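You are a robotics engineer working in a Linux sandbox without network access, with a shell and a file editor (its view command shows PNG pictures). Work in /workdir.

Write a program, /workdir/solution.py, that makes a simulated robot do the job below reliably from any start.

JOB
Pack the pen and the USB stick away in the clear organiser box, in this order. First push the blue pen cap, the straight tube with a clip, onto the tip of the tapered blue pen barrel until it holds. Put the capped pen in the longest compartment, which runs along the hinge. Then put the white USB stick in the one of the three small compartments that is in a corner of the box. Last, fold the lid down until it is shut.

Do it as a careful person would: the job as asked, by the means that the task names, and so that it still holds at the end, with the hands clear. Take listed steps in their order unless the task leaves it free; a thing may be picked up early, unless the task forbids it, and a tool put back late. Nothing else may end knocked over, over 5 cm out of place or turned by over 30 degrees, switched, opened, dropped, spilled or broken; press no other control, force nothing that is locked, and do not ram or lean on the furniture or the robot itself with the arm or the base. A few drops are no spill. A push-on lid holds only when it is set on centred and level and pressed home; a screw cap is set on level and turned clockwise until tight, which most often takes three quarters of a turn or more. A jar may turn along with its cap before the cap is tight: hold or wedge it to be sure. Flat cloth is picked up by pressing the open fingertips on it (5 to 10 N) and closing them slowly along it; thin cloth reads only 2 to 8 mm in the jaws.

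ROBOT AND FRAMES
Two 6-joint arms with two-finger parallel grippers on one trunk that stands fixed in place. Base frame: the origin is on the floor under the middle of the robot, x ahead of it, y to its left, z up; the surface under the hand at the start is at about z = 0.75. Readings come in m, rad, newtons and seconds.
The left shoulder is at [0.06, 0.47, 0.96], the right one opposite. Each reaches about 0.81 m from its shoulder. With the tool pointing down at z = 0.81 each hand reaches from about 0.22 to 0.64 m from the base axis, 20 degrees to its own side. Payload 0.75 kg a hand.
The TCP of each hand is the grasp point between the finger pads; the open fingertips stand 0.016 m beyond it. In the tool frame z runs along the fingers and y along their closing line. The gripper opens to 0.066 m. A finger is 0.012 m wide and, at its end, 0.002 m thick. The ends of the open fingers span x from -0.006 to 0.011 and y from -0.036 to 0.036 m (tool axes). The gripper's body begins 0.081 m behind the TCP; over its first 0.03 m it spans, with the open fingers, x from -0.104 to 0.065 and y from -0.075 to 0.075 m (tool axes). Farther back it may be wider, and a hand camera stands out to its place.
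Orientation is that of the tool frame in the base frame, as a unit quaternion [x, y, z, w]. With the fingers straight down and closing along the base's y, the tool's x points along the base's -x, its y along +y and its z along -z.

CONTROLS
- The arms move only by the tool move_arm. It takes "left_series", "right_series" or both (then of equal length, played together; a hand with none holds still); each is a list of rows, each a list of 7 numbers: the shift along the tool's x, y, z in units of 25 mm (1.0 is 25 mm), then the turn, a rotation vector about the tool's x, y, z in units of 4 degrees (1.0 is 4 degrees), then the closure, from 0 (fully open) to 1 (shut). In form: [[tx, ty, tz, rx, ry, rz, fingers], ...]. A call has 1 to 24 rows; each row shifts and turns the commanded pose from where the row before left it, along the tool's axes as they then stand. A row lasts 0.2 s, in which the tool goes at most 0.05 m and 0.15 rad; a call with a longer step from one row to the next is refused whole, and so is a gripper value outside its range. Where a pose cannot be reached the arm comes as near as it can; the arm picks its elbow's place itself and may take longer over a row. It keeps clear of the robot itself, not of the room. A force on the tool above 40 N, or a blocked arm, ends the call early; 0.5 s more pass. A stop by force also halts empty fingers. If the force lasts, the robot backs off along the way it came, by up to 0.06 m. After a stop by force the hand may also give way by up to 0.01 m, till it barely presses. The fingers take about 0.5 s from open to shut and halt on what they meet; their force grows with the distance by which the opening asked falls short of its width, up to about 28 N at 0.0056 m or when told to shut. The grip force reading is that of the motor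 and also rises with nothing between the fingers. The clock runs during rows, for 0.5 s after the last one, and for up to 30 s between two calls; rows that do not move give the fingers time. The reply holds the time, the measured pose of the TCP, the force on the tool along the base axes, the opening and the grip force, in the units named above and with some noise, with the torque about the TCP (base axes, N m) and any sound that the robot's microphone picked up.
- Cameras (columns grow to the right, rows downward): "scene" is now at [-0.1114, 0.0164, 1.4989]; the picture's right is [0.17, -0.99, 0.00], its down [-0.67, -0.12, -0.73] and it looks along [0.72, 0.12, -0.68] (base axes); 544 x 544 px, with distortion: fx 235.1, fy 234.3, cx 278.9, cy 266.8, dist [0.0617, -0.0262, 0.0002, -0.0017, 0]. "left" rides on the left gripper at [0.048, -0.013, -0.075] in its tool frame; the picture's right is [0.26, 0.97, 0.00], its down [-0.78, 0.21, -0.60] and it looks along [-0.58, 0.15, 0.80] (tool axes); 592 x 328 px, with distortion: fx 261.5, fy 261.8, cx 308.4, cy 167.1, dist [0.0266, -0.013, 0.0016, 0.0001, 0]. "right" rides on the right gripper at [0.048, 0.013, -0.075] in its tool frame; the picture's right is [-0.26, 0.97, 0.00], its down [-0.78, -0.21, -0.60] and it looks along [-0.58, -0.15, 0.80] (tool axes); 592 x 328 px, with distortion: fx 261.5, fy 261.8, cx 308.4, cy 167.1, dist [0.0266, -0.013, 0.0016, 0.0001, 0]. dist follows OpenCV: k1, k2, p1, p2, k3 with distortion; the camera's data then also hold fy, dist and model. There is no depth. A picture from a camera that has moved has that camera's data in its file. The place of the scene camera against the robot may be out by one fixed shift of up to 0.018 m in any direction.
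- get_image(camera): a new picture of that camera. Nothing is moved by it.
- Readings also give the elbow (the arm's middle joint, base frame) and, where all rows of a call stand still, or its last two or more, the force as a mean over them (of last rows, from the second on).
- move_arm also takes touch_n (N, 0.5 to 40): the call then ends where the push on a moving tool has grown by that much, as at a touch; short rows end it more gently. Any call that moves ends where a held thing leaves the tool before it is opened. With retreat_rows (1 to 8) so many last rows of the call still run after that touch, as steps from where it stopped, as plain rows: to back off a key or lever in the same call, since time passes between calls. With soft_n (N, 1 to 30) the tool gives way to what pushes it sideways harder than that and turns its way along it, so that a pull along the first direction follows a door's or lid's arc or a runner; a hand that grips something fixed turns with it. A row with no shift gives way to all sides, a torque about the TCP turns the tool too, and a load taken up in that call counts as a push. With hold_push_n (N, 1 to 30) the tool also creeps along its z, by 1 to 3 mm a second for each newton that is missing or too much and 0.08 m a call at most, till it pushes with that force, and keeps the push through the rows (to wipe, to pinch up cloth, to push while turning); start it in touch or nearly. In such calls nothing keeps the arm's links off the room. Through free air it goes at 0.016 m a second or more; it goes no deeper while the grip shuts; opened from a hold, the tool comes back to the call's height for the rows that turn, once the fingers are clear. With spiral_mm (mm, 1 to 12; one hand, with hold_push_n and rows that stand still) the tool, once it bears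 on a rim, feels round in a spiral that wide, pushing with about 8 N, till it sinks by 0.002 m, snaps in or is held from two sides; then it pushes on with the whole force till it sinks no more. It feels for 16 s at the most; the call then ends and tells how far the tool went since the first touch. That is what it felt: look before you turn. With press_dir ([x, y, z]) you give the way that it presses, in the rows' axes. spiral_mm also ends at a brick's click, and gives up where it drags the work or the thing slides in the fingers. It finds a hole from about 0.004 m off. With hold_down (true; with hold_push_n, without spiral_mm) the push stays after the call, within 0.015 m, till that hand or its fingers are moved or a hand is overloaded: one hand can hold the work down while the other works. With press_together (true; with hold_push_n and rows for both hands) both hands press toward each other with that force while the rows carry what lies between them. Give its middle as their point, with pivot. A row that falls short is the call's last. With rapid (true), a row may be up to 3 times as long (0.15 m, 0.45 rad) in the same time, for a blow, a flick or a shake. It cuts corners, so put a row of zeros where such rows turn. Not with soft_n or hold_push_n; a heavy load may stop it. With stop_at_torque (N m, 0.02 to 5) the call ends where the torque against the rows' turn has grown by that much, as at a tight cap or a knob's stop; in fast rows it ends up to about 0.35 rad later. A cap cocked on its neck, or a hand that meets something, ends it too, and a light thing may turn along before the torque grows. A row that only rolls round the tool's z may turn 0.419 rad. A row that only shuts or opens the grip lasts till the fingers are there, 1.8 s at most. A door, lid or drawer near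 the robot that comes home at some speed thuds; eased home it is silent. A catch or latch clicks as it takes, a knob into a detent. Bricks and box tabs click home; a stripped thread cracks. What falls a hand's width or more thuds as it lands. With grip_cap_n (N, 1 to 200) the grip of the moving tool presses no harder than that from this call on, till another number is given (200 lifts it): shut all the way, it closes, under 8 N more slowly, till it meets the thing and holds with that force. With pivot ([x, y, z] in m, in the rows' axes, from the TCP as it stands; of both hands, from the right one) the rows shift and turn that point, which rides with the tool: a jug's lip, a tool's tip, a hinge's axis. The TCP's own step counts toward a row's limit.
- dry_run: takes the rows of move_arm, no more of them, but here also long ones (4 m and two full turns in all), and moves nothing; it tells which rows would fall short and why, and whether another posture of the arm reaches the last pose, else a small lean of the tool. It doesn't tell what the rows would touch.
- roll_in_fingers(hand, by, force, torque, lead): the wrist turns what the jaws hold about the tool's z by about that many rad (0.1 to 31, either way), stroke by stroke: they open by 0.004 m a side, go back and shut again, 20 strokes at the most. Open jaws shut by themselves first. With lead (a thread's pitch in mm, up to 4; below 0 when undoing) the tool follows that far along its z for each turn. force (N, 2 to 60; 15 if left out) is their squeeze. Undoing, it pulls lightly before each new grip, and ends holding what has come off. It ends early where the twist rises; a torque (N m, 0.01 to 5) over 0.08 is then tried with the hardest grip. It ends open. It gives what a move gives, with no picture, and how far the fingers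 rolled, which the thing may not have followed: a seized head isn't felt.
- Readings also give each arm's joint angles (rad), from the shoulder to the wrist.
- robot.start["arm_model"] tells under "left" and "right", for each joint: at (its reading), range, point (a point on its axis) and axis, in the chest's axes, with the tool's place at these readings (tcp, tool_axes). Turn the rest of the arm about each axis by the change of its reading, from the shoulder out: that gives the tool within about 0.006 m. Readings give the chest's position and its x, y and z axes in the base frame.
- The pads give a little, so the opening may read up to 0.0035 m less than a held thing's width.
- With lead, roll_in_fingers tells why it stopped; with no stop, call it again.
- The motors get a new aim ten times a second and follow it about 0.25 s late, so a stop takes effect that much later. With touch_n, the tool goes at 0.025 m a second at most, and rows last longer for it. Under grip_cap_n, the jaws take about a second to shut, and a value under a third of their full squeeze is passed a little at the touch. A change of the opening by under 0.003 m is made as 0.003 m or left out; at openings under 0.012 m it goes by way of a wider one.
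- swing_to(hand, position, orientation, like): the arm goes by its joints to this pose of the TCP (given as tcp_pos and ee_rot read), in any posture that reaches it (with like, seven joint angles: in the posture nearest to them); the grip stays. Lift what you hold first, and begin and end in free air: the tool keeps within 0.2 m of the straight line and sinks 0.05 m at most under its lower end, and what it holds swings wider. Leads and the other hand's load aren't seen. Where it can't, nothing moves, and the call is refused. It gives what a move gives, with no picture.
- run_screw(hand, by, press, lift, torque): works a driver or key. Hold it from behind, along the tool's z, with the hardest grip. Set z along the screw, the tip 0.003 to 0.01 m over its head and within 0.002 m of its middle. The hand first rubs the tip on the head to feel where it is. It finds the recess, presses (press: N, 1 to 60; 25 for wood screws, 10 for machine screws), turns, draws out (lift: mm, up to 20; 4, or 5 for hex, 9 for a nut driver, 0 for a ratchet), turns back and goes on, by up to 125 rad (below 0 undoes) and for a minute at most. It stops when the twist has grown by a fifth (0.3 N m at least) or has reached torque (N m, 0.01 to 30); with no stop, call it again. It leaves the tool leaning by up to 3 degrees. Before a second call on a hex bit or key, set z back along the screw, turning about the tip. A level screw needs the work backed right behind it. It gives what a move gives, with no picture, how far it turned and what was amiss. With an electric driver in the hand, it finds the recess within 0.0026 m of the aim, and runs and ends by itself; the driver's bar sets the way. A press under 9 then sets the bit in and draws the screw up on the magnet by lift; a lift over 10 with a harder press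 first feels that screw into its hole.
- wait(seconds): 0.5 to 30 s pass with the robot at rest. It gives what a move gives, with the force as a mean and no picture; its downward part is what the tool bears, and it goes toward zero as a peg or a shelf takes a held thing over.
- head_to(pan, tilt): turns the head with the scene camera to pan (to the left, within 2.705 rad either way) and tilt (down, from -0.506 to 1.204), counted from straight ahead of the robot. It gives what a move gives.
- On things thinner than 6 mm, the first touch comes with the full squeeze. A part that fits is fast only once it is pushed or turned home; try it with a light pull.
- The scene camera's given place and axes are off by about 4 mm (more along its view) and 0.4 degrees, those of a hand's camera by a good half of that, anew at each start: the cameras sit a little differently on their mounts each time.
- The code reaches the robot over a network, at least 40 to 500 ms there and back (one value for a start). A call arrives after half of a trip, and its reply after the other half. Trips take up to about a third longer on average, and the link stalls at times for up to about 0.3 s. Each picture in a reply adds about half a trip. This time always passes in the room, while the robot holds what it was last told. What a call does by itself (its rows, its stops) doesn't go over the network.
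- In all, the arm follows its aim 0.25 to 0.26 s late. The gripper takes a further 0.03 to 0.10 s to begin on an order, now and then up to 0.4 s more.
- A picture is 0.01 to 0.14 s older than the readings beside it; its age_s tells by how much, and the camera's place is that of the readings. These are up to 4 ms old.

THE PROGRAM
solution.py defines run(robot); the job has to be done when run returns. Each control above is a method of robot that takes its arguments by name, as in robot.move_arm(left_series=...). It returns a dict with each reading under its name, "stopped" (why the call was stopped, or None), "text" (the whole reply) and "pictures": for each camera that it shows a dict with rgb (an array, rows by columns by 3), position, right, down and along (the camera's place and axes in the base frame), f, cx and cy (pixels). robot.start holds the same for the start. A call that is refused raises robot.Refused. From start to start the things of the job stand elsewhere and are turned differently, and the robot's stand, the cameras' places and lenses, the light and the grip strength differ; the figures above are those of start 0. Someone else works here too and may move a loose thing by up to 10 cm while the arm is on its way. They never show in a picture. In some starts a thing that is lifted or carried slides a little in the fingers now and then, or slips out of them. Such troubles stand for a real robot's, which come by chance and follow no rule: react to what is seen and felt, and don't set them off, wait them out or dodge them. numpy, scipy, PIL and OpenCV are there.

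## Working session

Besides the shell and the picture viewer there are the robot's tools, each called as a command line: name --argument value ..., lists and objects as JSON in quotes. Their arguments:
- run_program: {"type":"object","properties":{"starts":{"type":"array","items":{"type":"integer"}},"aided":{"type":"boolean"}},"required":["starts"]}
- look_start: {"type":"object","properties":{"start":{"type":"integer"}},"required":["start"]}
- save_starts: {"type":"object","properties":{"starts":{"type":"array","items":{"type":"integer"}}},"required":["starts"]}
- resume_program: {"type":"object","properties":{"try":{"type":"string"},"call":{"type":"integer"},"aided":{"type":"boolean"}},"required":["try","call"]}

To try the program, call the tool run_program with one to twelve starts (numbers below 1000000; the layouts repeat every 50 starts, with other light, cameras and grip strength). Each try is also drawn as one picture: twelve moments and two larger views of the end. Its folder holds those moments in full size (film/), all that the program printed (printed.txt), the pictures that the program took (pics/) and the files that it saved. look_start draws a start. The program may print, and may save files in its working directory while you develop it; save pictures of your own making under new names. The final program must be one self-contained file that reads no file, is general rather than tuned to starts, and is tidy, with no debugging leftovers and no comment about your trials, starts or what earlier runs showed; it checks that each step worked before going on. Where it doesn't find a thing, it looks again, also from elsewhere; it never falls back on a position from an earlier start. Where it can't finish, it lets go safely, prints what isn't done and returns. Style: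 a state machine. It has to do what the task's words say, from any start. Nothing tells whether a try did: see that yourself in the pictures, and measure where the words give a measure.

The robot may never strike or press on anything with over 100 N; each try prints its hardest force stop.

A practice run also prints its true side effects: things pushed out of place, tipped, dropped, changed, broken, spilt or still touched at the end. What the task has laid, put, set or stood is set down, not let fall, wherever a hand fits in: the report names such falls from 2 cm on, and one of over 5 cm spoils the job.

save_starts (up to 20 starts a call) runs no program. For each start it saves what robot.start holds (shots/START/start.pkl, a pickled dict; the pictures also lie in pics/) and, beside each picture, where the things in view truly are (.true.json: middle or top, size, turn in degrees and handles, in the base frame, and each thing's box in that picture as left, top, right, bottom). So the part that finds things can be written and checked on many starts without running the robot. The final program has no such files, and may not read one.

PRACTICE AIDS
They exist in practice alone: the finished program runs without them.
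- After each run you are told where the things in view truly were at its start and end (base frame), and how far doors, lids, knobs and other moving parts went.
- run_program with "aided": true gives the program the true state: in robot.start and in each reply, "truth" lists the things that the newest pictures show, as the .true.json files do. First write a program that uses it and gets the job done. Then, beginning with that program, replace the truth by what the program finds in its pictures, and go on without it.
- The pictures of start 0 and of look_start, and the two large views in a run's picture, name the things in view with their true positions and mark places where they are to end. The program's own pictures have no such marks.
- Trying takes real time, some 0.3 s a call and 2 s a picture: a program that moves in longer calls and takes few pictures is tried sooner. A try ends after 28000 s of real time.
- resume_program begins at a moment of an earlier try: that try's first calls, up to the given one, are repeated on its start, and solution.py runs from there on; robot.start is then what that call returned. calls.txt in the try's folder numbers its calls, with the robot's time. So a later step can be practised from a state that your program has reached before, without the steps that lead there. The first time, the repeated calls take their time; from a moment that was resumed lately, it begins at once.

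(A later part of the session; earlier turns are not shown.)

```bash
cd /workdir; cat src/a_base.py src/b_box.py
```

```text
"""Cap the pen, pack it and the USB stick in the organiser box, and shut the lid.

Lengths are in metres. A pose is a 4 x 4 matrix in the base frame. "As read" is what the motors
report; every other pose is corrected by a calibration made on the box at the start of the job.
The state machine, Job, stands at the end of the file.
"""
import contextlib
import enum
import itertools
import math

import cv2
import numpy as np
from scipy import ndimage
from scipy.optimize import least_squares
from scipy.spatial.transform import Rotation

TABLE = 0.75
UP = np.array([0.0, 0.0, 1.0])


class Setback(Exception):
    """A step did not work; the state machine decides how to go on."""


# ---------------------------------------------------------------- geometry

def turn(vector):
    return cv2.Rodrigues(np.asarray(vector, float))[0]


def turn_vector(matrix):
    return Rotation.from_matrix(matrix).as_rotvec()


def unit(vector):
    vector = np.asarray(vector, float)
    return vector / np.linalg.norm(vector, axis=-1, keepdims=True)


def spin(axis, degrees):
    return turn(np.eye(3)["xyz".index(axis)] * math.radians(degrees))


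def frame(position=(0, 0, 0), rotation=np.eye(3)):
    pose = np.eye(4)
    pose[:3, :3], pose[:3, 3] = rotation, position
    return pose


def flat_frame(x, y, yaw):
    return frame((x, y, TABLE), turn(UP * yaw))


def carry(pose, points):
    return np.asarray(points, float) @ pose[:3, :3].T + pose[:3, 3]


def shifted(pose, shift):
    return frame(pose[:3, 3] + shift, pose[:3, :3])


def gap(a, b):
    """Shift and turn, along the base axes, that take pose a to pose b."""
    return np.r_[b[:3, 3] - a[:3, 3], turn_vector(b[:3, :3] @ a[:3, :3].T)]


def bearing(direction):
    return math.degrees(math.atan2(direction[1], direction[0]))


def hand_pose(position, heading, roll=0.0, pitch=0.0):
    """Fingers down and tool x at the heading, then rolled about tool x and pitched about tool y."""
    return frame(position, spin("z", heading) @ spin("x", 180 + roll) @ spin("y", pitch))


def backed(hand, distance):
    return hand @ frame((0, 0, -distance))


def between(a, b, part):
    change = part * gap(a, b)
    return frame(a[:3, 3] + change[:3], turn(change[3:]) @ a[:3, :3])


def resampled(points, marks, at):
    """The rows of points, which stand at the marks, interpolated at other marks."""
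    return np.transpose([np.interp(at, marks, column) for column in np.transpose(points)])


class Chain:
    """The kinematics of one arm."""

    def __init__(self, model, chest):
        self.used = [j for j, (low, high) in enumerate(model["range"]) if high > low]
        self.zero = np.array(model["at"])[self.used]
        self.low, self.high = np.array(model["range"])[self.used].T
        self.axes = unit(np.array(model["axis"])[self.used])
        self.points = np.array(model["point"])[self.used] + chest
        axes = Rotation.from_matrix(np.transpose(model["tool_axes"])).as_matrix()
        self.tool = frame(np.add(model["tcp"], chest), axes)

    def links(self, q):
        moved = [np.eye(4)]
        for axis, point, angle in zip(self.axes, self.points, q - self.zero):
            rotation = turn(axis * angle)
            moved.append(moved[-1] @ frame(point - rotation @ point, rotation))
        return moved

    def pose(self, q):
        return self.links(q)[-1] @ self.tool

    def jacobian(self, q, point):
        links = self.links(q)
        axes = [link[:3, :3] @ axis for link, axis in zip(links, self.axes)]
        points = [carry(link, on_axis) for link, on_axis in zip(links, self.points)]
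        return np.vstack([np.cross(axes, point - points).T, np.transpose(axes)])

    def solve(self, goal, q):
        """The joint angles near q that give the pose, or None."""
        for _ in range(40):
            pose = self.pose(q)
            miss = gap(pose, goal)
            if np.abs(miss).max() < 1e-6:
                return q
            jac = self.jacobian(q, pose[:3, 3])
            step = np.linalg.solve(jac.T @ jac + 1e-6 * np.eye(6), jac.T @ miss)
            q = q + step * min(1.0, 0.3 / np.abs(step).max())
        return None


# ---------------------------------------------------------------- pictures

class View:
    """A picture with the pose of its camera (x right, y down, z along the view)."""

    def __init__(self, picture, arm=None):
        self.arm = arm
        self.rgb = np.asarray(picture["rgb"], np.float32)
        self.lens = np.array([[picture["f"], 0, picture["cx"]],
                              [0, picture.get("fy", picture["f"]), picture["cy"]], [0, 0, 1]])
        self.dist = np.array(picture.get("dist", np.zeros(5)), float)
        axes = np.transpose([picture["right"], picture["down"], picture["along"]])
        self.as_read = frame(picture["position"], Rotation.from_matrix(axes).as_matrix())
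        self.pose = self.as_read

    def pixels(self, local):
        depth = np.maximum(local[..., 2], 1e-3)
        x, y = local[..., 0] / depth, local[..., 1] / depth
        k1, k2, p1, p2, k3 = self.dist
        r2 = np.minimum(x * x + y * y, 2.5)
        scale = 1 + r2 * (k1 + r2 * (k2 + r2 * k3))
        plane = np.stack([x * scale + 2 * p1 * x * y + p2 * (r2 + 2 * x * x),
                          y * scale + 2 * p2 * x * y + p1 * (r2 + 2 * y * y)], -1)
        return plane * self.lens.diagonal()[:2] + self.lens[:2, 2]

    def project(self, points, pose=None):
        pose = self.pose if pose is None else pose
        return self.pixels((np.asarray(points) - pose[:3, 3]) @ pose[:3, :3])

    def ridges(self):
        """How much thin lines stand out brighter than their surroundings."""
        blue = cv2.GaussianBlur(self.rgb[..., 2], (0, 0), 0.7)
        ground = cv2.morphologyEx(blue, cv2.MORPH_OPEN, cv2.getStructuringElement(cv2.MORPH_ELLIPSE, (7, 7)))
        return np.minimum((blue - ground) / (ground + 0.5 * blue.mean()), 0.2)


def warmth(rgb):
    return (rgb[..., 0] - rgb[..., 2]) / (rgb[..., 0] + rgb[..., 2] + 20)


def sample(image, pixels, outside=0.0):
    return ndimage.map_coordinates(image, [pixels[..., 1], pixels[..., 0]], order=1, cval=outside)


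# ---------------------------------------------------------------- the box
# Its frame: origin on the table under its middle, x toward the hinge, y along the hinge.

BOX_HALF = np.array([0.098, 0.1705])
RIM = 0.054
HINGE = np.array([0.104, 0.0, 0.053])
FLOOR = 0.002
LID_LENGTH = 0.2
LID_DEPTH = 0.013
SHUT_HEIGHT = 0.064
UPRIGHT = 90  # the lid's angles are in degrees from shut
FALLEN = 192  # the lid lies on the table behind the box
LONG_COMPARTMENT = np.array([[-0.001, -0.1675], [0.095, 0.0635]])
CORNER_COMPARTMENT = np.array([[-0.089, -0.167], [-0.003, -0.085]])


def lid_frame(box, angle):
    """Origin on the hinge, x out of the lid's outer face, z toward its free edge."""
    return box @ frame(HINGE, spin("y", angle - 90))


def box_lines():
    """Points on the box's bright lines, their directions, and how well each line marks a place."""
    straight = [((-0.095, -0.15), (-0.095, 0.15), 0.3), ((0.099, -0.15), (0.099, 0.15), 0.0),
                ((-0.07, 0.17), (0.08, 0.17), 0.3), ((-0.07, -0.17), (0.08, -0.17), 0.3),
                ((-0.0025, -0.16), (-0.0025, 0.06), 1.0), ((-0.08, 0.0656), (0.085, 0.0656), 1.0),
                ((-0.08, -0.0836), (-0.01, -0.0836), 1.0), ((-0.08, -0.0038), (-0.01, -0.0038), 1.0)]
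    rows = []
    for a, b, trust in straight:
        for point in np.linspace(a, b, round(math.dist(a, b) / 0.008)):
            rows.append([*point, RIM, *unit(np.subtract(b, a)), 0, trust])
    for x in (-0.0607, 0.0655):
        for y in (-0.135, 0.135):
            for angle in np.arange(12) * math.pi / 6:
                c, s = math.cos(angle), math.sin(angle)
                rows.append([x + 0.0136 * c, y + 0.0136 * s, 0.003, -s, c, 0, 1.0])
    rows = np.array(rows)
    return rows[:, :3], rows[:, 3:6], rows[:, 6]


BOX_POINTS, BOX_DIRECTIONS, BOX_TRUST = box_lines()


class BoxMatch:
    """The bright lines of a picture that lie within reach (pixels) of where the box's should be."""

    def __init__(self, view, box, reach):
        self.view = view
        pixels = view.project(carry(box, BOX_POINTS))
        along = unit(view.project(carry(box, BOX_POINTS + 1e-3 * BOX_DIRECTIONS)) - pixels)
        across = along[:, ::-1] * [-1, 1]
        steps = np.arange(-reach, reach + 0.01, 0.25)
        line, ridges = pixels[:, None] + steps[:, None] * across[:, None], view.ridges()
        strength = np.mean([sample(ridges, line + k * along[:, None]) for k in (-1, 0, 1)], 0)
        best = (strength * np.exp(-0.5 * (steps / reach) ** 2)).argmax(1)
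        found = (strength.max(1) > 0.035) & (best > 0) & (best < len(steps) - 1) & (BOX_TRUST > 0)
        self.points, self.weighted = BOX_POINTS[found], (across * BOX_TRUST[:, None])[found]
        self.pixels = (pixels + steps[best, None] * across)[found]

    def misses(self, box, camera):
        return ((self.view.project(carry(box, self.points), camera) - self.pixels) * self.weighted).sum(1)

    def support(self, box):
        """How many of the matched points agree with this pose of the box."""
        misses = self.misses(box, self.view.pose) / np.linalg.norm(self.weighted, axis=1)
        return int((np.abs(misses) < 0.8).sum())


def robust_fit(misses, start):
    return least_squares(misses, start, loss="soft_l1", f_scale=0.5, x_scale="jac", max_nfev=30).x


def find_box(view):
    """The box's x, y and yaw from a picture of the whole table, and how many points support it."""
    cell, half = 0.003, 66
    xs, ys = np.arange(0.1, 0.9, cell), np.arange(-0.55, 0.55, cell)
    grid = np.stack([*np.meshgrid(xs, ys, indexing="ij"), np.full((len(xs), len(ys)), TABLE + RIM)], -1)
    plan = sample(np.minimum(view.ridges(), 0.08), view.project(grid)).astype(np.float32)
    best = (-np.inf, None)
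    for yaw in np.radians(np.arange(-60, 61, 2)):
        cells = np.round(BOX_POINTS[BOX_POINTS[:, 2] == RIM] @ turn(UP * yaw).T / cell).astype(int) + half
        lines = np.zeros((2 * half + 1,) * 2, np.float32)
        lines[cells[:, 0], cells[:, 1]] = 1
        pattern = cv2.GaussianBlur(lines, (0, 0), 1.2) - cv2.GaussianBlur(lines, (0, 0), 5)
        _, score, _, (j, i) = cv2.minMaxLoc(cv2.matchTemplate(plan, pattern, cv2.TM_CCORR))
        if score > best[0]:
            best = (score, np.array([xs[i + half], ys[j + half], yaw]))
    return refit_box([view], best[1])


def refit_box(views, place, reaches=(3, 2)):
    """The box's place, refined on these pictures, and how many points support it."""
    for reach in reaches:
        matches, start = [BoxMatch(view, flat_frame(*place), reach) for view in views], place
        place = robust_fit(lambda p: np.concatenate(
            [*(match.misses(flat_frame(*p), match.view.pose) for match in matches), (p - start) * 10]), start)
    return place, sum(match.support(flat_frame(*place)) for match in matches)


def track_box(view, last):
    """The box's place and its support, and whether that is away from the last place."""
    near, anywhere = refit_box([view], last), find_box(view)
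    place, support = anywhere if anywhere[1] > 1.2 * near[1] else near
    return place, support, np.linalg.norm((place - last) / [0.003, 0.003, 0.05]) > 1


def aim_at_box(view, box, spread):
    """Correct a hand picture's camera pose, wrong by up to spread degrees, till the box fits."""
    ridges = cv2.GaussianBlur(np.minimum(view.ridges(), 0.12), (0, 0), 2.0)
    ridges -= cv2.GaussianBlur(ridges, (0, 0), 8.0)
    fine, coarse = np.arange(-spread, spread + 0.1, 0.75), np.arange(-spread, spread + 0.1, 2.0)
    turns = np.radians(np.stack(np.meshgrid(fine, fine, coarse), -1).reshape(-1, 3))
    turns = Rotation.from_rotvec(turns).as_matrix()
    local = carry(np.linalg.inv(view.pose) @ box, BOX_POINTS)
    scores = np.concatenate([sample(ridges, view.pixels(local @ part)).sum(1) for part in np.array_split(turns, 8)])
    start = view.pose @ frame(rotation=turns[scores.argmax()])
    change = np.zeros(6)
    view.pose = start
    for reach in (7, 5, 3):
        match = BoxMatch(view, box, reach)
        change = robust_fit(lambda c: np.r_[match.misses(box, start @ frame(c[:3], turn(c[3:]))), c * 30], change)
        view.pose = start @ frame(change[:3], turn(change[3:]))
    return match


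def lid_angle(view, box):
    """The angle of the lid, standing or fallen back; None if it doesn't show as open.

    At that angle its outline parts bare table from table seen through the lid.
    """
    rows = [[y, z, np.sign(y), 0] for y in (-0.17, 0.17) for z in np.arange(0.06, 0.19, 0.008)]
    rows = np.array(rows + [[y, LID_LENGTH, 0, 1] for y in np.arange(-0.15, 0.151, 0.01)])
    angles = [*range(70, 106), FALLEN]
    outlines = (np.insert(rows[:, :2] + way * rows[:, 2:], 0, 0.005, 1) for way in (0.008, -0.006))
    outside, inside = (view.project([carry(lid_frame(box, angle), outline) for angle in angles])
                       for outline in outlines)
    rgb = cv2.GaussianBlur(view.rgb, (0, 0), 0.8)
    warmer, darker = (sample(image, outside) - sample(image, inside) for image in (warmth(rgb), -rgb[..., 2]))
    shares = ((warmer > 0.04) & (darker > 0)).mean(1)
    standing = ndimage.gaussian_filter1d(shares[:-1], 1.5)
    if shares[-1] > max(0.2, standing.max()):
        return FALLEN
    return angles[standing.argmax()] if standing.max() > 0.4 else None


def block(pose, low, high):
    """A cuboid between two corners in the pose's frame, as the inverse of its own pose and its half size."""
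    return np.linalg.inv(pose @ frame(np.add(low, high) / 2)), np.subtract(high, low) / 2


class Room:
    """The box, its lid and the robot's stand, as blocks to keep clear of."""

    WALLS = [(-0.098, -0.17, -0.092, 0.17), (0.096, -0.17, 0.101, 0.17), (-0.098, -0.1715, 0.1, -0.167),
             (-0.098, 0.167, 0.1, 0.1715), (-0.0035, -0.17, -0.001, 0.066), (-0.095, 0.0645, 0.1, 0.0667),
             (-0.095, -0.085, -0.002, -0.0825), (-0.095, -0.005, -0.002, -0.0027)]
    # The upright lid topples at a touch, so its face, side rims and latch edge are padded.
    LID_GUARD = [(0.0, -0.17, 0.17, 0.0, 0.2), (-0.01, -0.18, -0.155, 0.0, 0.2), (-0.01, 0.155, 0.18, 0.0, 0.2),
                 (-0.02, -0.18, 0.18, 0.185, 0.222)]

    def __init__(self, place, lid):
        self.place, self.box, self.lid = place, flat_frame(*place), lid
        hinged = lid_frame(self.box, lid)
        stand = block(np.eye(4), (-0.4, -0.7, 0.0), (0.165, 0.7, 0.83))
        walls = [block(self.box, (x0, y0, 0), (x1, y1, RIM + 0.001)) for x0, y0, x1, y1 in self.WALLS]
        guard = [block(hinged, (x, y0, z0), (0.05, y1, z1)) for x, y0, y1, z0, z1 in self.LID_GUARD]
        self.inverses, self.halves = map(np.array, zip(stand, *walls, *guard))
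        self.hulls = [stand, block(self.box, (*-BOX_HALF, 0), (*BOX_HALF, RIM)),
                      block(hinged, (0, -BOX_HALF[1], 0), (LID_DEPTH, BOX_HALF[1], LID_LENGTH))]

    def clearance(self, points):
        """The least distance from the points to a block; below 0 where one is inside."""
        local = points @ self.inverses[:, :3, :3].swapaxes(1, 2) + self.inverses[:, None, :3, 3]
        beyond = np.abs(local) - self.halves[:, None]
        return (np.linalg.norm(np.maximum(beyond, 0), axis=-1) + np.minimum(beyond.max(-1), 0)).min()

    def hides(self, eye, points):
        """Which of the points lie in or behind the box, the lid or the stand."""
        hidden = np.zeros(points.shape[:-1], bool)
        for inverse, half in self.hulls:
            start = carry(inverse, eye)
            ray = carry(inverse, points) - start + 1e-9
            a, b = (-half - 0.006 - start) / ray, (half + 0.006 - start) / ray
            hidden |= np.maximum(np.minimum(a, b).max(-1), 0) < np.minimum(np.maximum(a, b).min(-1), 1)
        return hidden
```

```bash
cd /workdir; cat src/d_rig.py src/e_plan.py src/e_zcap.py
```

```text
# ---------------------------------------------------------------- the robot

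FULL_OPENING = 0.066
TIP = 0.016
FINGER_CORNERS = np.array([[0.008, -0.0335, TIP], [0.008, 0.0335, TIP]])
# How far the aim must lead each joint against weight and friction, in rad, and in rad per metre of the weight's lever.
SAG_BY_LEVER = np.array([0, 52, 20, 78, 39, 0]) * 1e-3
FRICTION = np.array([2.8, 4.6, 7, 2.4, 3.8, 3.7]) * 1e-3
FRICTION_BY_LEVER = np.array([0, 32, 0, 0, 0, 0]) * 1e-3
STIFFNESS = np.array([200, 300, 300, 100, 100, 50])  # N m per rad
# Likely size of an arm's errors: joint offsets, shift of its base, shift and turn of its camera.
ARM_DOUBT = np.r_[[0.012] * 3, [0.05] * 3, [0.004] * 3, [0.002] * 3, [0.004] * 3]
SCENE_DOUBT = np.r_[[0.012] * 3, [0.007] * 3]


def hand_body():
    """Points on the edges of the gripper's rail, camera, bracket and wrist."""
    parts = [((-0.024, -0.075, -0.1), (0.022, 0.075, -0.074)), ((0.022, -0.035, -0.1), (0.067, 0.035, -0.07)),
             ((-0.122, -0.028, -0.15), (-0.024, 0.028, -0.085)), ((-0.04, -0.035, -0.23), (0.035, 0.035, -0.1))]
    return np.vstack([np.linspace(a, b, 2 + int(math.dist(a, b) / 0.012)) for part in parts
                      for a, b in itertools.combinations(itertools.product(*zip(*part)), 2)
                      if np.count_nonzero(np.subtract(a, b)) == 1])


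BODY = hand_body()
FINGER = np.array([[x * min(0.006 + 0.38 * up, 0.028), y * min(0.002 + 0.48 * up, 0.028), TIP - up]
                   for up in np.arange(0, 0.09, 0.003) for x, y in ((-1, 0), (1, 0), (-1, 1), (0, 1), (1, 1))])


def hand_points(opening, piece=None, grip=None):
    """Points on the hand, and on what it holds, in the tool frame."""
    finger = FINGER + [0, opening / 2, 0]
    return np.vstack([finger, finger * [1, -1, 1], BODY, *([carry(grip, piece.body())] if piece else [])])


class Arm:
    """What is known of one arm: its readings, its calibration and the aim its motors were given."""

    def __init__(self, name, start):
        self.name, self.side = name, 1 if name == "left" else -1
        self.chain = Chain(start["arm_model"][name], start["chest position"])
        self.mount = np.linalg.inv(self.chain.tool) @ View(start["pictures"][name]).as_read
        self.error = np.zeros(len(ARM_DOUBT))
        self.closure, self.load = 0.0, np.zeros(6)
        self.held, self.grip, self.grip_in_doubt = None, None, False
        self.read(start)
        self.aim, self.aim_known = self.q, False

    def read(self, reply):
        turned = Rotation.from_quat(reply[self.name + "_ee_rot"]).as_matrix()
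        angles = np.array(reply[self.name + "_joint angles"])[self.chain.used]
        exact = self.chain.solve(frame(reply[self.name + "_tcp_pos"], turned), angles)
        self.q = exact if exact is not None and np.abs(exact - angles).max() < 0.01 else angles
        self.opening = reply[self.name + "_opening"]

    @property
    def pose(self):
        return self.pose_at(self.q, self.error)

    @property
    def points(self):
        return hand_points(self.opening, self.held, self.grip)

    def still_holds(self):
        if self.held and not -0.005 < self.opening - self.held.width < 0.005:
            self.held = None
        return self.held is not None

    def check_hold(self):
        piece = self.held
        if not self.still_holds():
            raise Setback(f"the {piece.name} is not in the fingers")

    def pose_at(self, q, error):
        return shifted(self.chain.pose(q + error[:6]), error[6:9])

    def mount_with(self, error):
        return shifted(self.mount, error[9:12]) @ frame(rotation=turn(error[12:]))

    def joints_for(self, pose, near=None):
        """The joint readings at which the hand truly has this pose, or None."""
        reach = pose[:3, 3] - self.error[6:9] - 0.2 * pose[:3, 2] - self.chain.points[1]
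        if np.linalg.norm(reach) > 0.601:
            return None
        if near is None:
            waist = self.chain.zero[0] + self.chain.axes[0, 2] * math.radians(
                bearing(reach) - bearing(self.chain.tool[:3, 3] - self.chain.points[0]))
            seed = np.array([waist, 0.3, 1.6, 0.0, 1.2, 0.0])
            seed[5] = self.chain.axes[5] @ self.chain.tool[:3, 2] * turn_vector(
                self.chain.pose(seed)[:3, :3].T @ pose[:3, :3])[2]
        else:
            seed = near + self.error[:6]
        q = self.chain.solve(shifted(pose, -self.error[6:9]), seed)
        if q is None:
            return None
        if near is None and q[4] < 0:
            q = q * [1, 1, 1, 1, -1, 1] + [0, 0, 0, math.pi, 0, math.pi]
        q = q - self.error[:6]
        if near is None:
            q = (q + math.pi) % math.tau - math.pi
        margin = 0.1 if near is None else 0.02
        in_range = np.all(q > self.chain.low + margin) and np.all(q < self.chain.high - margin)
        return q if in_range and q[2] > 0.3 and q[4] > 0.2 else None

    def path_through(self, poses, near=None):
        """The joint readings for each of the poses in turn, or None."""
        path = []
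        for pose in poses:
            near = self.joints_for(pose, near)
            if near is None:
                return None
            path.append(near)
        return path

    def aim_for(self, q, way=0):
        """The aim that brings the joints to rest at q when they turn that way (-1, 0 or 1 each)."""
        lever = self.chain.jacobian(q, backed(self.chain.pose(q), 0.1)[:3, 3])[2]
        return q + self.load + SAG_BY_LEVER * lever + way * (FRICTION + FRICTION_BY_LEVER * np.abs(lever))

    def aims(self, path):
        """The motors' present aim, then those that take the joints along the path."""
        aims, anchor, way = [self.aim], self.q, np.zeros(6)
        for q in path:
            moves = np.abs(q - anchor) > 0.002
            way, anchor = np.where(moves, np.sign(q - anchor), way), np.where(moves, q, anchor)
            aims.append(self.aim_for(q, way))
        return aims

    def rows(self, aims):
        """The rows for move_arm that lead from each aim to the next."""
        steps = [np.linalg.inv(a) @ b for a, b in itertools.pairwise(map(self.chain.pose, aims))]
        return [[*(step[:3, 3] / 0.025).tolist(), *(np.degrees(turn_vector(step[:3, :3])) / 4).tolist(), self.closure]
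                for step in steps]

    def row_counts(self, path, shift, angle):
        """How many rows of that size each step of the path takes."""
        return [rows_for(a, b, shift, angle) + 1e-6 for a, b in itertools.pairwise(map(self.chain.pose, path))]


class Rig:
    """Moves the arms by their true poses and takes pictures with true camera poses."""

    def __init__(self, robot):
        self.robot = robot
        self.left, self.right = self.arms = [Arm(name, robot.start) for name in ("left", "right")]
        self.scene_error = np.zeros(6)
        self.sounds = []

    def take(self, reply):
        """Note a reply's readings and sounds; returns why its call was stopped, or None."""
        for arm in self.arms:
            arm.read(reply)
        return self.listen(reply)["stopped"]

    def listen(self, reply):
        self.sounds += [line for line in reply["text"].splitlines() if line.startswith("heard")]
        return reply

    def heard(self, sound):
        return any(sound in line for line in self.sounds)

    def move(self, rows):
        """Send each arm its rows; returns why the move was stopped, or None."""
        try:
            return self.take(self.robot.move_arm(**{arm.name + "_series": rows[arm] for arm in rows}))
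        except self.robot.Refused as refusal:
            raise Setback(f"a move was refused: {refusal}") from None

    def play(self, paths):
        """Take the arms along paths of joint readings that are of equal length."""
        aims = {arm: arm.aims(path) for arm, path in paths.items()}
        marks = np.cumsum([0, *np.ceil(np.max([arm.row_counts(aims[arm], 0.04, 0.13) for arm in aims], 0))])
        for first in range(0, int(marks[-1]), 24):
            parts = {arm: resampled(aims[arm], marks, np.arange(first, min(first + 24, marks[-1]) + 1)) for arm in aims}
            stopped = self.move({arm: arm.rows(part) for arm, part in parts.items()})
            for arm, part in parts.items():
                arm.aim, arm.aim_known = (arm.q, False) if stopped else (part[-1], arm.aim_known)
            if stopped:
                raise Setback(f"a move was stopped: {stopped}")

    def renew_aim(self, arm):
        """Give the motors an absolute aim, from which the rows count again. Only in free air."""
        q = arm.aim_for(arm.q)
        pose = arm.chain.pose(q)
        try:
            self.take(self.robot.swing_to(hand=arm.name, position=pose[:3, 3].tolist(),
                                          orientation=Rotation.from_matrix(pose[:3, :3]).as_quat().tolist()))
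        except self.robot.Refused:
            return
        arm.aim, arm.aim_known = q, True

    def travel(self, routes):
        """Go through free air along routes of joint readings."""
        for arm in routes:
            if not arm.aim_known:
                self.renew_aim(arm)
        marks = {arm: np.cumsum([0, *arm.row_counts(route, 0.025, 0.1)]) for arm, route in routes.items()}
        parts = np.linspace(0, 1, math.ceil(max(mark[-1] for mark in marks.values())) + 1)[1:]
        self.play({arm: resampled(route, marks[arm], parts * marks[arm][-1]) for arm, route in routes.items()})

    def line(self, goals, step=0.02, within=None):
        """Go straight; with within, go on correcting till the hands are that near their goals."""
        count = math.ceil(max(1, *(rows_for(arm.pose, pose, step) for arm, pose in goals.items())))
        parts = np.linspace(0, 1, count + 1)[1:]
        paths = {arm: arm.path_through([between(arm.pose, pose, part) for part in parts], arm.q)
                 for arm, pose in goals.items()}
        if None in paths.values():
            raise Setback("a straight move is out of reach")
        self.play(paths)
        for _ in range(3 if within else 0):
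            off = [arm for arm, pose in goals.items() if rows_for(arm.pose, pose, within, 12 * within) > 1]
            if not off:
                break
            self.play({arm: paths[arm][-1:] for arm in off})

    def press(self, goals, point, forces):
        """Hold the hands at their goals and have each push with its force at the point."""
        paths = {arm: arm.path_through([pose] * 2, arm.q) for arm, pose in goals.items()}
        if None in paths.values():
            raise Setback("the place to press is out of reach")
        try:
            for arm in goals:
                arm.load = arm.chain.jacobian(arm.q, point)[:3].T @ forces[arm] / STIFFNESS
            self.play(paths)
        finally:
            for arm in goals:
                arm.load = np.zeros(6)

    def fingers(self, arm, opening):
        """Set the opening while the arm's aim stays as it is."""
        arm.closure = float(np.clip(1 - opening / FULL_OPENING, 0, 1))
        self.move({arm: [[0] * 6 + [arm.closure]] * 2})

    def look(self, arm=None):
        """A picture from the arm's hand camera, or else from the scene camera."""
        name = arm.name if arm else "scene"
        view = View(self.listen(self.robot.get_image(camera=name))["pictures"][name], arm)
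        if arm:
            exact = arm.chain.solve(view.as_read @ np.linalg.inv(arm.mount), arm.q)
            view.q = arm.q if exact is None else exact
            view.hand = arm.pose_at(view.q, arm.error)
        view.pose = camera_pose(view, arm.error if arm else self.scene_error)
        return view

    def calibrate(self, views, place):
        """Fit the errors of both arms and of the scene camera, and the box's place, to the pictures."""
        size = len(ARM_DOUBT)
        doubt = np.r_[ARM_DOUBT, ARM_DOUBT, SCENE_DOUBT]
        corners = {arm: [finger_corners(view) for view in views if view.arm is arm] for arm in self.arms}

        def split(x):
            return {self.left: x[:size], self.right: x[size:2 * size], None: x[2 * size:-3]}

        def misses(x):
            errors, box = split(x), flat_frame(*x[-3:])
            parts = [0.5 * match.misses(box, camera_pose(match.view, errors[match.view.arm])) for match in matches]
            for match in {match.view.arm: match for match in matches if match.view.arm}.values():
                arm = match.view.arm
                seen = np.median(corners[arm], 0)
                parts.append((match.view.project(FINGER_CORNERS, arm.mount_with(errors[arm])) - seen).ravel())
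            return np.concatenate([*parts, 0.5 * x[:-3] / doubt])

        x = np.r_[self.left.error, self.right.error, self.scene_error, place]
        for reach in (3, 2):
            matches = [BoxMatch(view, flat_frame(*x[-3:]), reach) for view in views]
            x = robust_fit(misses, x)
            for view in views:
                view.pose = camera_pose(view, split(x)[view.arm])
        self.left.error, self.right.error, self.scene_error = split(x).values()
        return x[-3:], [match.support(flat_frame(*x[-3:])) for match in matches]


def rows_for(a, b, shift, angle=0.1):
    """How many steps of that shift and angle it takes from pose a to pose b."""
    change = gap(a, b)
    return max(np.linalg.norm(change[:3]) / shift, np.linalg.norm(change[3:]) / angle)


def camera_pose(view, error):
    """The true pose of the picture's camera, given the errors of its arm or of the scene camera."""
    if view.arm:
        return view.arm.pose_at(view.q, error) @ view.arm.mount_with(error)
    return frame(view.as_read[:3, 3] + error[:3], turn(error[3:]) @ view.as_read[:3, :3])


def finger_corners(view):
    """The pixels of the outer corners of the open fingertips, which tie the camera to the fingers."""
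    arm, found = view.arm, []
    bright = cv2.GaussianBlur(view.rgb.max(2), (0, 0), 0.6)
    for corner, pixel in zip(FINGER_CORNERS, view.project(FINGER_CORNERS, arm.mount)):
        near_finger = corner[1] * arm.side < 0
        outward = (0.8 * arm.side, -0.6) if near_finger else (-0.05 * arm.side, -1)
        x, y = pixel.astype(int) - 20
        patch = cv2.resize(bright[y:y + 41, x:x + 41], None, fx=4, fy=4, interpolation=cv2.INTER_CUBIC)
        labels, _ = ndimage.label(patch < np.percentile(patch, [5, 60]).mean())
        finger = np.argwhere(labels == np.bincount(labels[labels > 0]).argmax())[:, ::-1]
        reach = finger @ outward
        found.append((finger[reach > reach.max() - 1.5].mean(0) + 0.5) / 4 - 0.5 + (x, y))
    return found


# ---------------------------------------------------------------- choosing poses and routes

PLAY = 0.014  # how much wider than a piece the fingers are opened to take it
LET_GO = 0.005  # and to let go of it in a compartment
STRADDLE = 0.056  # the opening that takes the lid's edge loosely between the fingers
RAISED = 80  # the angle to which a fallen lid is led


def parked(arm, aside=0.3):
    """Joint readings that keep the hand high at its own side; the wrist's roll stays as it is."""
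    return np.r_[arm.joints_for(hand_pose((0.27, aside * arm.side, 1.05), 180))[:5], arm.q[5]]


def route(room, arm, end):
    """Joint readings from where the arm is to the end, and whether they keep the hand clear of the room.

    They are bent toward the parked pose as far as needed, or else toward one farther aside.
    """
    parts = np.linspace(0, 1, 41)[:, None]
    straight = arm.q + parts * (end - arm.q)
    bulge = np.minimum(1, 1.3 * np.sin(math.pi * parts)) * [1, 1, 1, 1, 1, 0]
    points, best = arm.points, None
    for aside, share in itertools.product((0.3, 0.6), (0, 0.1, 0.2, 0.35, 0.6, 1)):
        path = straight + share * bulge * (parked(arm, aside) - straight)
        clouds = [carry(arm.pose_at(q, arm.error), points) for q in path]
        rooms = np.array([(room.clearance(cloud), cloud[:, 2].min() - TABLE - 0.012) for cloud in clouds])
        margin = (rooms.min(0) - np.minimum(np.minimum(rooms[0], rooms[-1]) - 0.002, 0.018)).min()
        if best is None or margin > best[0]:
            best = (margin, path, margin >= 0 or rooms[:, 0].min() > 0.005)
        if margin >= 0:
            break
    return best[1:]


def first_feasible(room, arm, options, points, least):
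    """Of (cost, poses) options, the cheapest whose poses are in reach and have that much clearance."""
    for _, poses in sorted(options, key=lambda option: option[0]):
        if all(room.clearance(carry(pose, points)) >= least for pose in poses) and arm.path_through(poses):
            return poses
    return None


def aimed(arm, hand, target, direction, distance):
    """The hand, shifted till its camera has the target at that direction and distance."""
    return shifted(hand, target - carry(hand @ arm.mount, unit(direction) * distance))


def plan_look(room, arm, target, distance=0.2):
    """A pose from which the hand's camera looks down on the target between the open fingers."""
    options, now = [], bearing(arm.pose[:3, 0])
    turns = itertools.product(range(0, 360, 20), range(-39, 40, 13), (-7, 8, 23, 38, 53))
    around = target + 0.03 * np.array([[1, 0, 0], [-1, 0, 0], [0, 1, 0], [0, -1, 0]])
    for (heading, roll, pitch), far in itertools.product(turns, (0, 0.05)):
        hand = aimed(arm, hand_pose((0, 0, 0), heading, roll, pitch), target, (0, -0.235, 1), distance + far)
        eye = carry(hand, arm.mount[:3, 3])
        slant = math.degrees(math.acos(unit(eye - target)[2]))
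        if slant < 32:
            hidden = room.hides(eye, around).sum()
            options.append((slant + 10 * hidden + 200 * far + abs((heading - now + 180) % 360 - 180) / 30, [hand]))
    poses = first_feasible(room, arm, options, hand_points(FULL_OPENING), 0.015)
    return None if poses is None else poses[0]


def plan_take(room, arm, piece, lying, turns):
    """The hand's poses above a lying piece and on it, with tool x at one of the turns from its head."""
    options, spot = [], carry(lying, (piece.grip_at, 0, 0))
    points = hand_points(piece.width + PLAY)
    for turned, roll, pitch in itertools.product(turns, (0, -7, 7), range(-30, 31, 10)):
        hand = hand_pose(spot, bearing(lying[:3, 0]) + turned, roll, pitch)
        hand = backed(hand, (TABLE + 0.0003 - carry(hand, points)[:, 2].min()) / -hand[2, 2])
        above = hand @ frame((max(0.0, piece.length / 2 - 0.022), 0, -0.065))
        tight = max(0.0, 0.012 - room.clearance(carry(hand, points)))
        if room.clearance(carry(above, hand_points(FULL_OPENING))) > 0.004:
            cost = 2 * abs(roll) + abs(pitch) + 0.3 * pitch + 3000 * tight
            options.append((cost, [above, backed(hand, 0.025), hand]))
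    return first_feasible(room, arm, options, points, 0.0)


def lowered(hand, points, height):
    """The hand, shifted till the lowest of its points is at that height."""
    return shifted(hand, UP * (height - carry(hand, points)[:, 2].min()))


def plan_stow(room, arm, piece, grip, compartment, start):
    """The cost, and the hand's poses from above the rim down to where it lets go in the compartment.

    The pen goes in along the fingers, which lean away from the lid; the stick has little room and goes straight down.
    """
    points, options = hand_points(piece.width + LET_GO, piece, grip), []
    low, high = compartment
    if piece.is_round:
        turns = itertools.product((90, -90), (0, -6, 6), (-32, -28, -24, -20, 20, 24, 28, 32))
        places = list(itertools.product(np.arange(low[0] + 0.051, high[0] - 0.015, 0.003),
                                        np.linspace(low[1] + 0.075, high[1] - 0.075, 3)))
    else:
        turns = itertools.product((90, -90), range(-20, 21, 5), (0, -5, 5))
        places = compartment.mean(0) + list(itertools.product((-0.003, 0, 0.003), (-0.004, 0, 0.004)))
    for heading, tilt, roll in turns:
        lying = room.box @ frame(rotation=spin("z", heading) @ spin("y", tilt) @ spin("x", roll))
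        centred = lowered(lying @ np.linalg.inv(grip), points, TABLE + FLOOR)
        swing, way = np.linalg.norm(gap(start, centred)[3:]), centred[:3, 2] if piece.is_round else UP
        for place, height in itertools.product(places, (0.003, 0.0055, 0.008)):
            hand = shifted(centred, room.box[:3, :3] @ [*place, height])
            above = shifted(hand, (RIM + 0.015) * way / way[2])
            stretch = max(math.dist(backed(pose, 0.2)[:3, 3], arm.chain.points[1]) for pose in (hand, above))
            fall = (hand @ grip)[2, 3] - TABLE - FLOOR - piece.height / 2
            if stretch < 0.6 and fall < 0.015 and hand[2, 2] < -0.7:
                tight = max(0.0, 0.009 - room.clearance(carry(hand, points)))
                cost = 4000 * tight + 1000 * fall + 0.5 * abs(tilt) + 0.1 * abs(roll) + 2 * swing
                options.append((cost + 300 * max(0.0, stretch - 0.57), [above, between(above, hand, 0.5), hand]))
    poses = first_feasible(room, arm, options, points, -0.001)
    return None if poses is None else (next(cost for cost, option in options if option is poses), poses)


def plan_raise(room, arm):
    """Poses that put one open finger under the fallen lid's side edge, lead the lid upright, and come away.

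    Nearer to the hinge than the lid's middle, the finger would lift the light box instead.
    """
    for forward, way in itertools.product((0.55, 0.8, 1.05, 1.3), (1, -1)):
        along, poses = room.box[:3, :3] @ unit((forward, -arm.side, -0.65 - 0.2 * forward)), []
        for angle in np.linspace(FALLEN, RAISED, 73):
            radius, depth = (np.interp(angle, (98, 125), ends) for ends in ((0.15, 0.105), (0.029, 0.021)))
            lid = lid_frame(room.box, angle)
            across = way * arm.side * unit(np.cross(lid[:3, 2], along))
            edge = carry(lid, (LID_DEPTH, BOX_HALF[1] * arm.side, radius))
            hand = frame(edge, np.transpose([np.cross(across, along), across, along]))
            poses.append(hand @ frame((0, -way * FULL_OPENING / 2, depth - TIP)))
        first, last = poses[0] @ frame((0, way * 0.002, 0)), poses[-1] @ frame((0, way * 0.008, 0))
        poses = [backed(first, 0.07), first, *poses, last, backed(last, 0.07)]
        if arm.path_through(poses):
            return poses
    return None


def plan_fold(room, arm):
    """Poses that straddle the lid's free edge beside the latch, lead it down on the lower finger, and slip out."""
    angles = np.linspace(room.lid, 5.5, 28)
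    for steep, y, way in itertools.product((30, 37, 45), (0.1, 0.125), (1, -1)):
        poses = []
        for angle in angles:
            lean, depth = (np.interp(angle, (5.5, 86), ends) for ends in ((54, steep), (0.018, 0.042)))
            tip = carry(lid_frame(room.box, angle), (-0.007, y * arm.side, LID_LENGTH - depth))
            hand = hand_pose(tip, bearing(room.box[:3, 0]) + 90 * way, -way * lean)
            poses.append(hand @ frame((0, way * STRADDLE / 2, -TIP)))
        poses = [backed(poses[0], 0.07), *poses, shifted(poses[-1], -0.04 * room.box[:3, 0])]
        if arm.path_through(poses):
            return poses
    return None


def plan_press(room, arm):
    """Poses that bring the shut fingertips down onto the shut lid, near its free edge and beside the latch."""
    options = [(abs(turned) / 10 + abs(roll), [backed(hand, TIP + 0.05), backed(hand, TIP)])
               for turned, roll in itertools.product(range(-180, 180, 30), (0, -15, 15))
               for hand in [hand_pose(carry(room.box, (-0.065, 0.035 - 0.08 * (arm.side < 0), SHUT_HEIGHT)),
                                      bearing(arm.pose[:3, 0]) + turned, roll)]]
    return first_feasible(room, arm, options, BODY, 0.01)


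# ---------------------------------------------------------------- capping the pen

class Capping:
    """The left hand holds the cap still, mouth forward; the right hand brings the barrel to it.

    The hands lean apart at right angles, so each one's camera shows what the other's can't.
    A depth is how far the barrel's tip is past the cap's mouth.
    """

    CAP_ROLL, BARREL_ROLL = -28, -64
    SEATED = 0.026
    ABREAST = (0.024, 0.026)  # depth and distance aside at which both cameras see both pieces

    def __init__(self, rig, room):
        self.rig, (self.left, self.right) = rig, rig.arms
        self.offset = np.zeros(3)
        stages = [(0.0, 0.06), self.ABREAST, (-0.015, 0.026), (-0.015,), (self.SEATED + 0.01,)]
        for z, x, y in itertools.product(np.arange(0.82, 0.9, 0.015), (0.28, 0.265, 0.3), (0.04, 0.0)):
            self.cap = frame((x - CAP.length / 2, y, z), spin("x", self.CAP_ROLL))
            hands = [self.cap_hand()], [self.barrel_hand(self.cap_hand(), *stage) for stage in stages]
            if all(first_feasible(room, arm, [(0, poses)], arm.points, 0.012) for arm, poses in zip(rig.arms, hands)):
                return
        raise Setback("there is no room to join the pen")

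    def cap_hand(self):
        return self.cap @ np.linalg.inv(self.left.grip)

    def barrel_hand(self, cap_hand, depth, aside=0.0):
        """The right hand's pose that has the barrel parallel to the cap, at that depth and that far aside."""
        barrel = frame(((CAP.length + BARREL.length) / 2 - depth, 0, 0),
                       spin("z", 180) @ spin("x", self.CAP_ROLL + self.BARREL_ROLL))
        barrel = shifted(barrel, aside * unit(barrel[:3, 2] - UP))
        return shifted(cap_hand @ self.left.grip @ barrel @ np.linalg.inv(self.right.grip), -self.offset)

    @staticmethod
    def tip(barrel_in_cap):
        """The depth of the barrel's tip, and how far it is off the cap's axis."""
        x, y, z = carry(barrel_in_cap, (BARREL.length / 2, 0, 0))
        return CAP.length / 2 - x, math.hypot(y, z)

    def tip_as_read(self):
        barrel = shifted(self.right.pose @ self.right.grip, self.offset)
        return self.tip(np.linalg.inv(self.left.pose @ self.left.grip) @ barrel)

    def bring(self, depth, aside=0.0, **how):
        self.rig.line({self.right: self.barrel_hand(self.left.pose, depth, aside)}, **how)
        for arm in self.rig.arms:
            arm.check_hold()

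    def fit(self):
        return PairFit([self.rig.look(arm) for arm in self.rig.arms], self.offset)

    def measure(self):
        """Learn how the pieces sit in the fingers; if that moves the hands much, look once more."""
        for _ in range(3):
            self.rig.line({self.left: self.cap_hand()}, step=0.01, within=0.003)
            self.bring(*self.ABREAST, step=0.01, within=0.003)
            fit = self.fit()
            if min(fit.supports.values()) < 15:
                raise Setback("the pieces can't be made out in the fingers")
            change = max(np.abs(carry(grip - arm.grip, arm.held.body())).max()
                         for arm, grip in zip(self.rig.arms, fit.grips))
            (self.left.grip, self.right.grip), self.offset = fit.grips, fit.offset
            if change < 0.003:
                return

    def enter(self):
        """Bring the tip before the mouth, slide it in, and look that it is inside."""
        self.bring(-0.013, self.ABREAST[1], step=0.01)
        self.bring(-0.013, step=0.01)
        self.bring(-0.004, step=0.003, within=0.0015)
        self.bring(0.003, step=0.002, within=0.002)
        self.bring(0.014, step=0.002)
        depth, off_axis = self.tip(self.fit().second_in_first)
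        if depth < 0.004 or off_axis > 0.005:
            raise Setback("the tip missed the cap's mouth")

    def press_home(self):
        """Push the pieces together, harder step by step, till the snap is heard."""
        rig, left, right = self.rig, self.left, self.right
        rig.sounds.clear()
        self.bring(self.SEATED - 0.002, step=0.002)
        still = left.pose
        mouth, axis = carry(still @ left.grip, (CAP.length / 2, 0, 0)), (still @ left.grip)[:3, 0]
        for force in range(6, 27, 2):
            depth = self.tip_as_read()[0]
            if rig.heard("snap") or depth > self.SEATED + 0.01:
                break
            goals = {left: still, right: self.barrel_hand(still, depth)}
            rig.press(goals, mouth, {left: force * axis, right: -force * axis})
        rig.press({left: left.pose, right: right.pose}, mouth, {left: axis, right: -axis})
        if not rig.heard("snap") or rig.heard("pop"):
            raise Setback("the cap did not snap on")

    def withdraw(self):
        axis = (self.left.pose @ self.left.grip)[:3, 0]
        self.rig.line({self.right: shifted(self.right.pose, (self.tip_as_read()[0] + 0.015) * axis)}, step=0.005)
```

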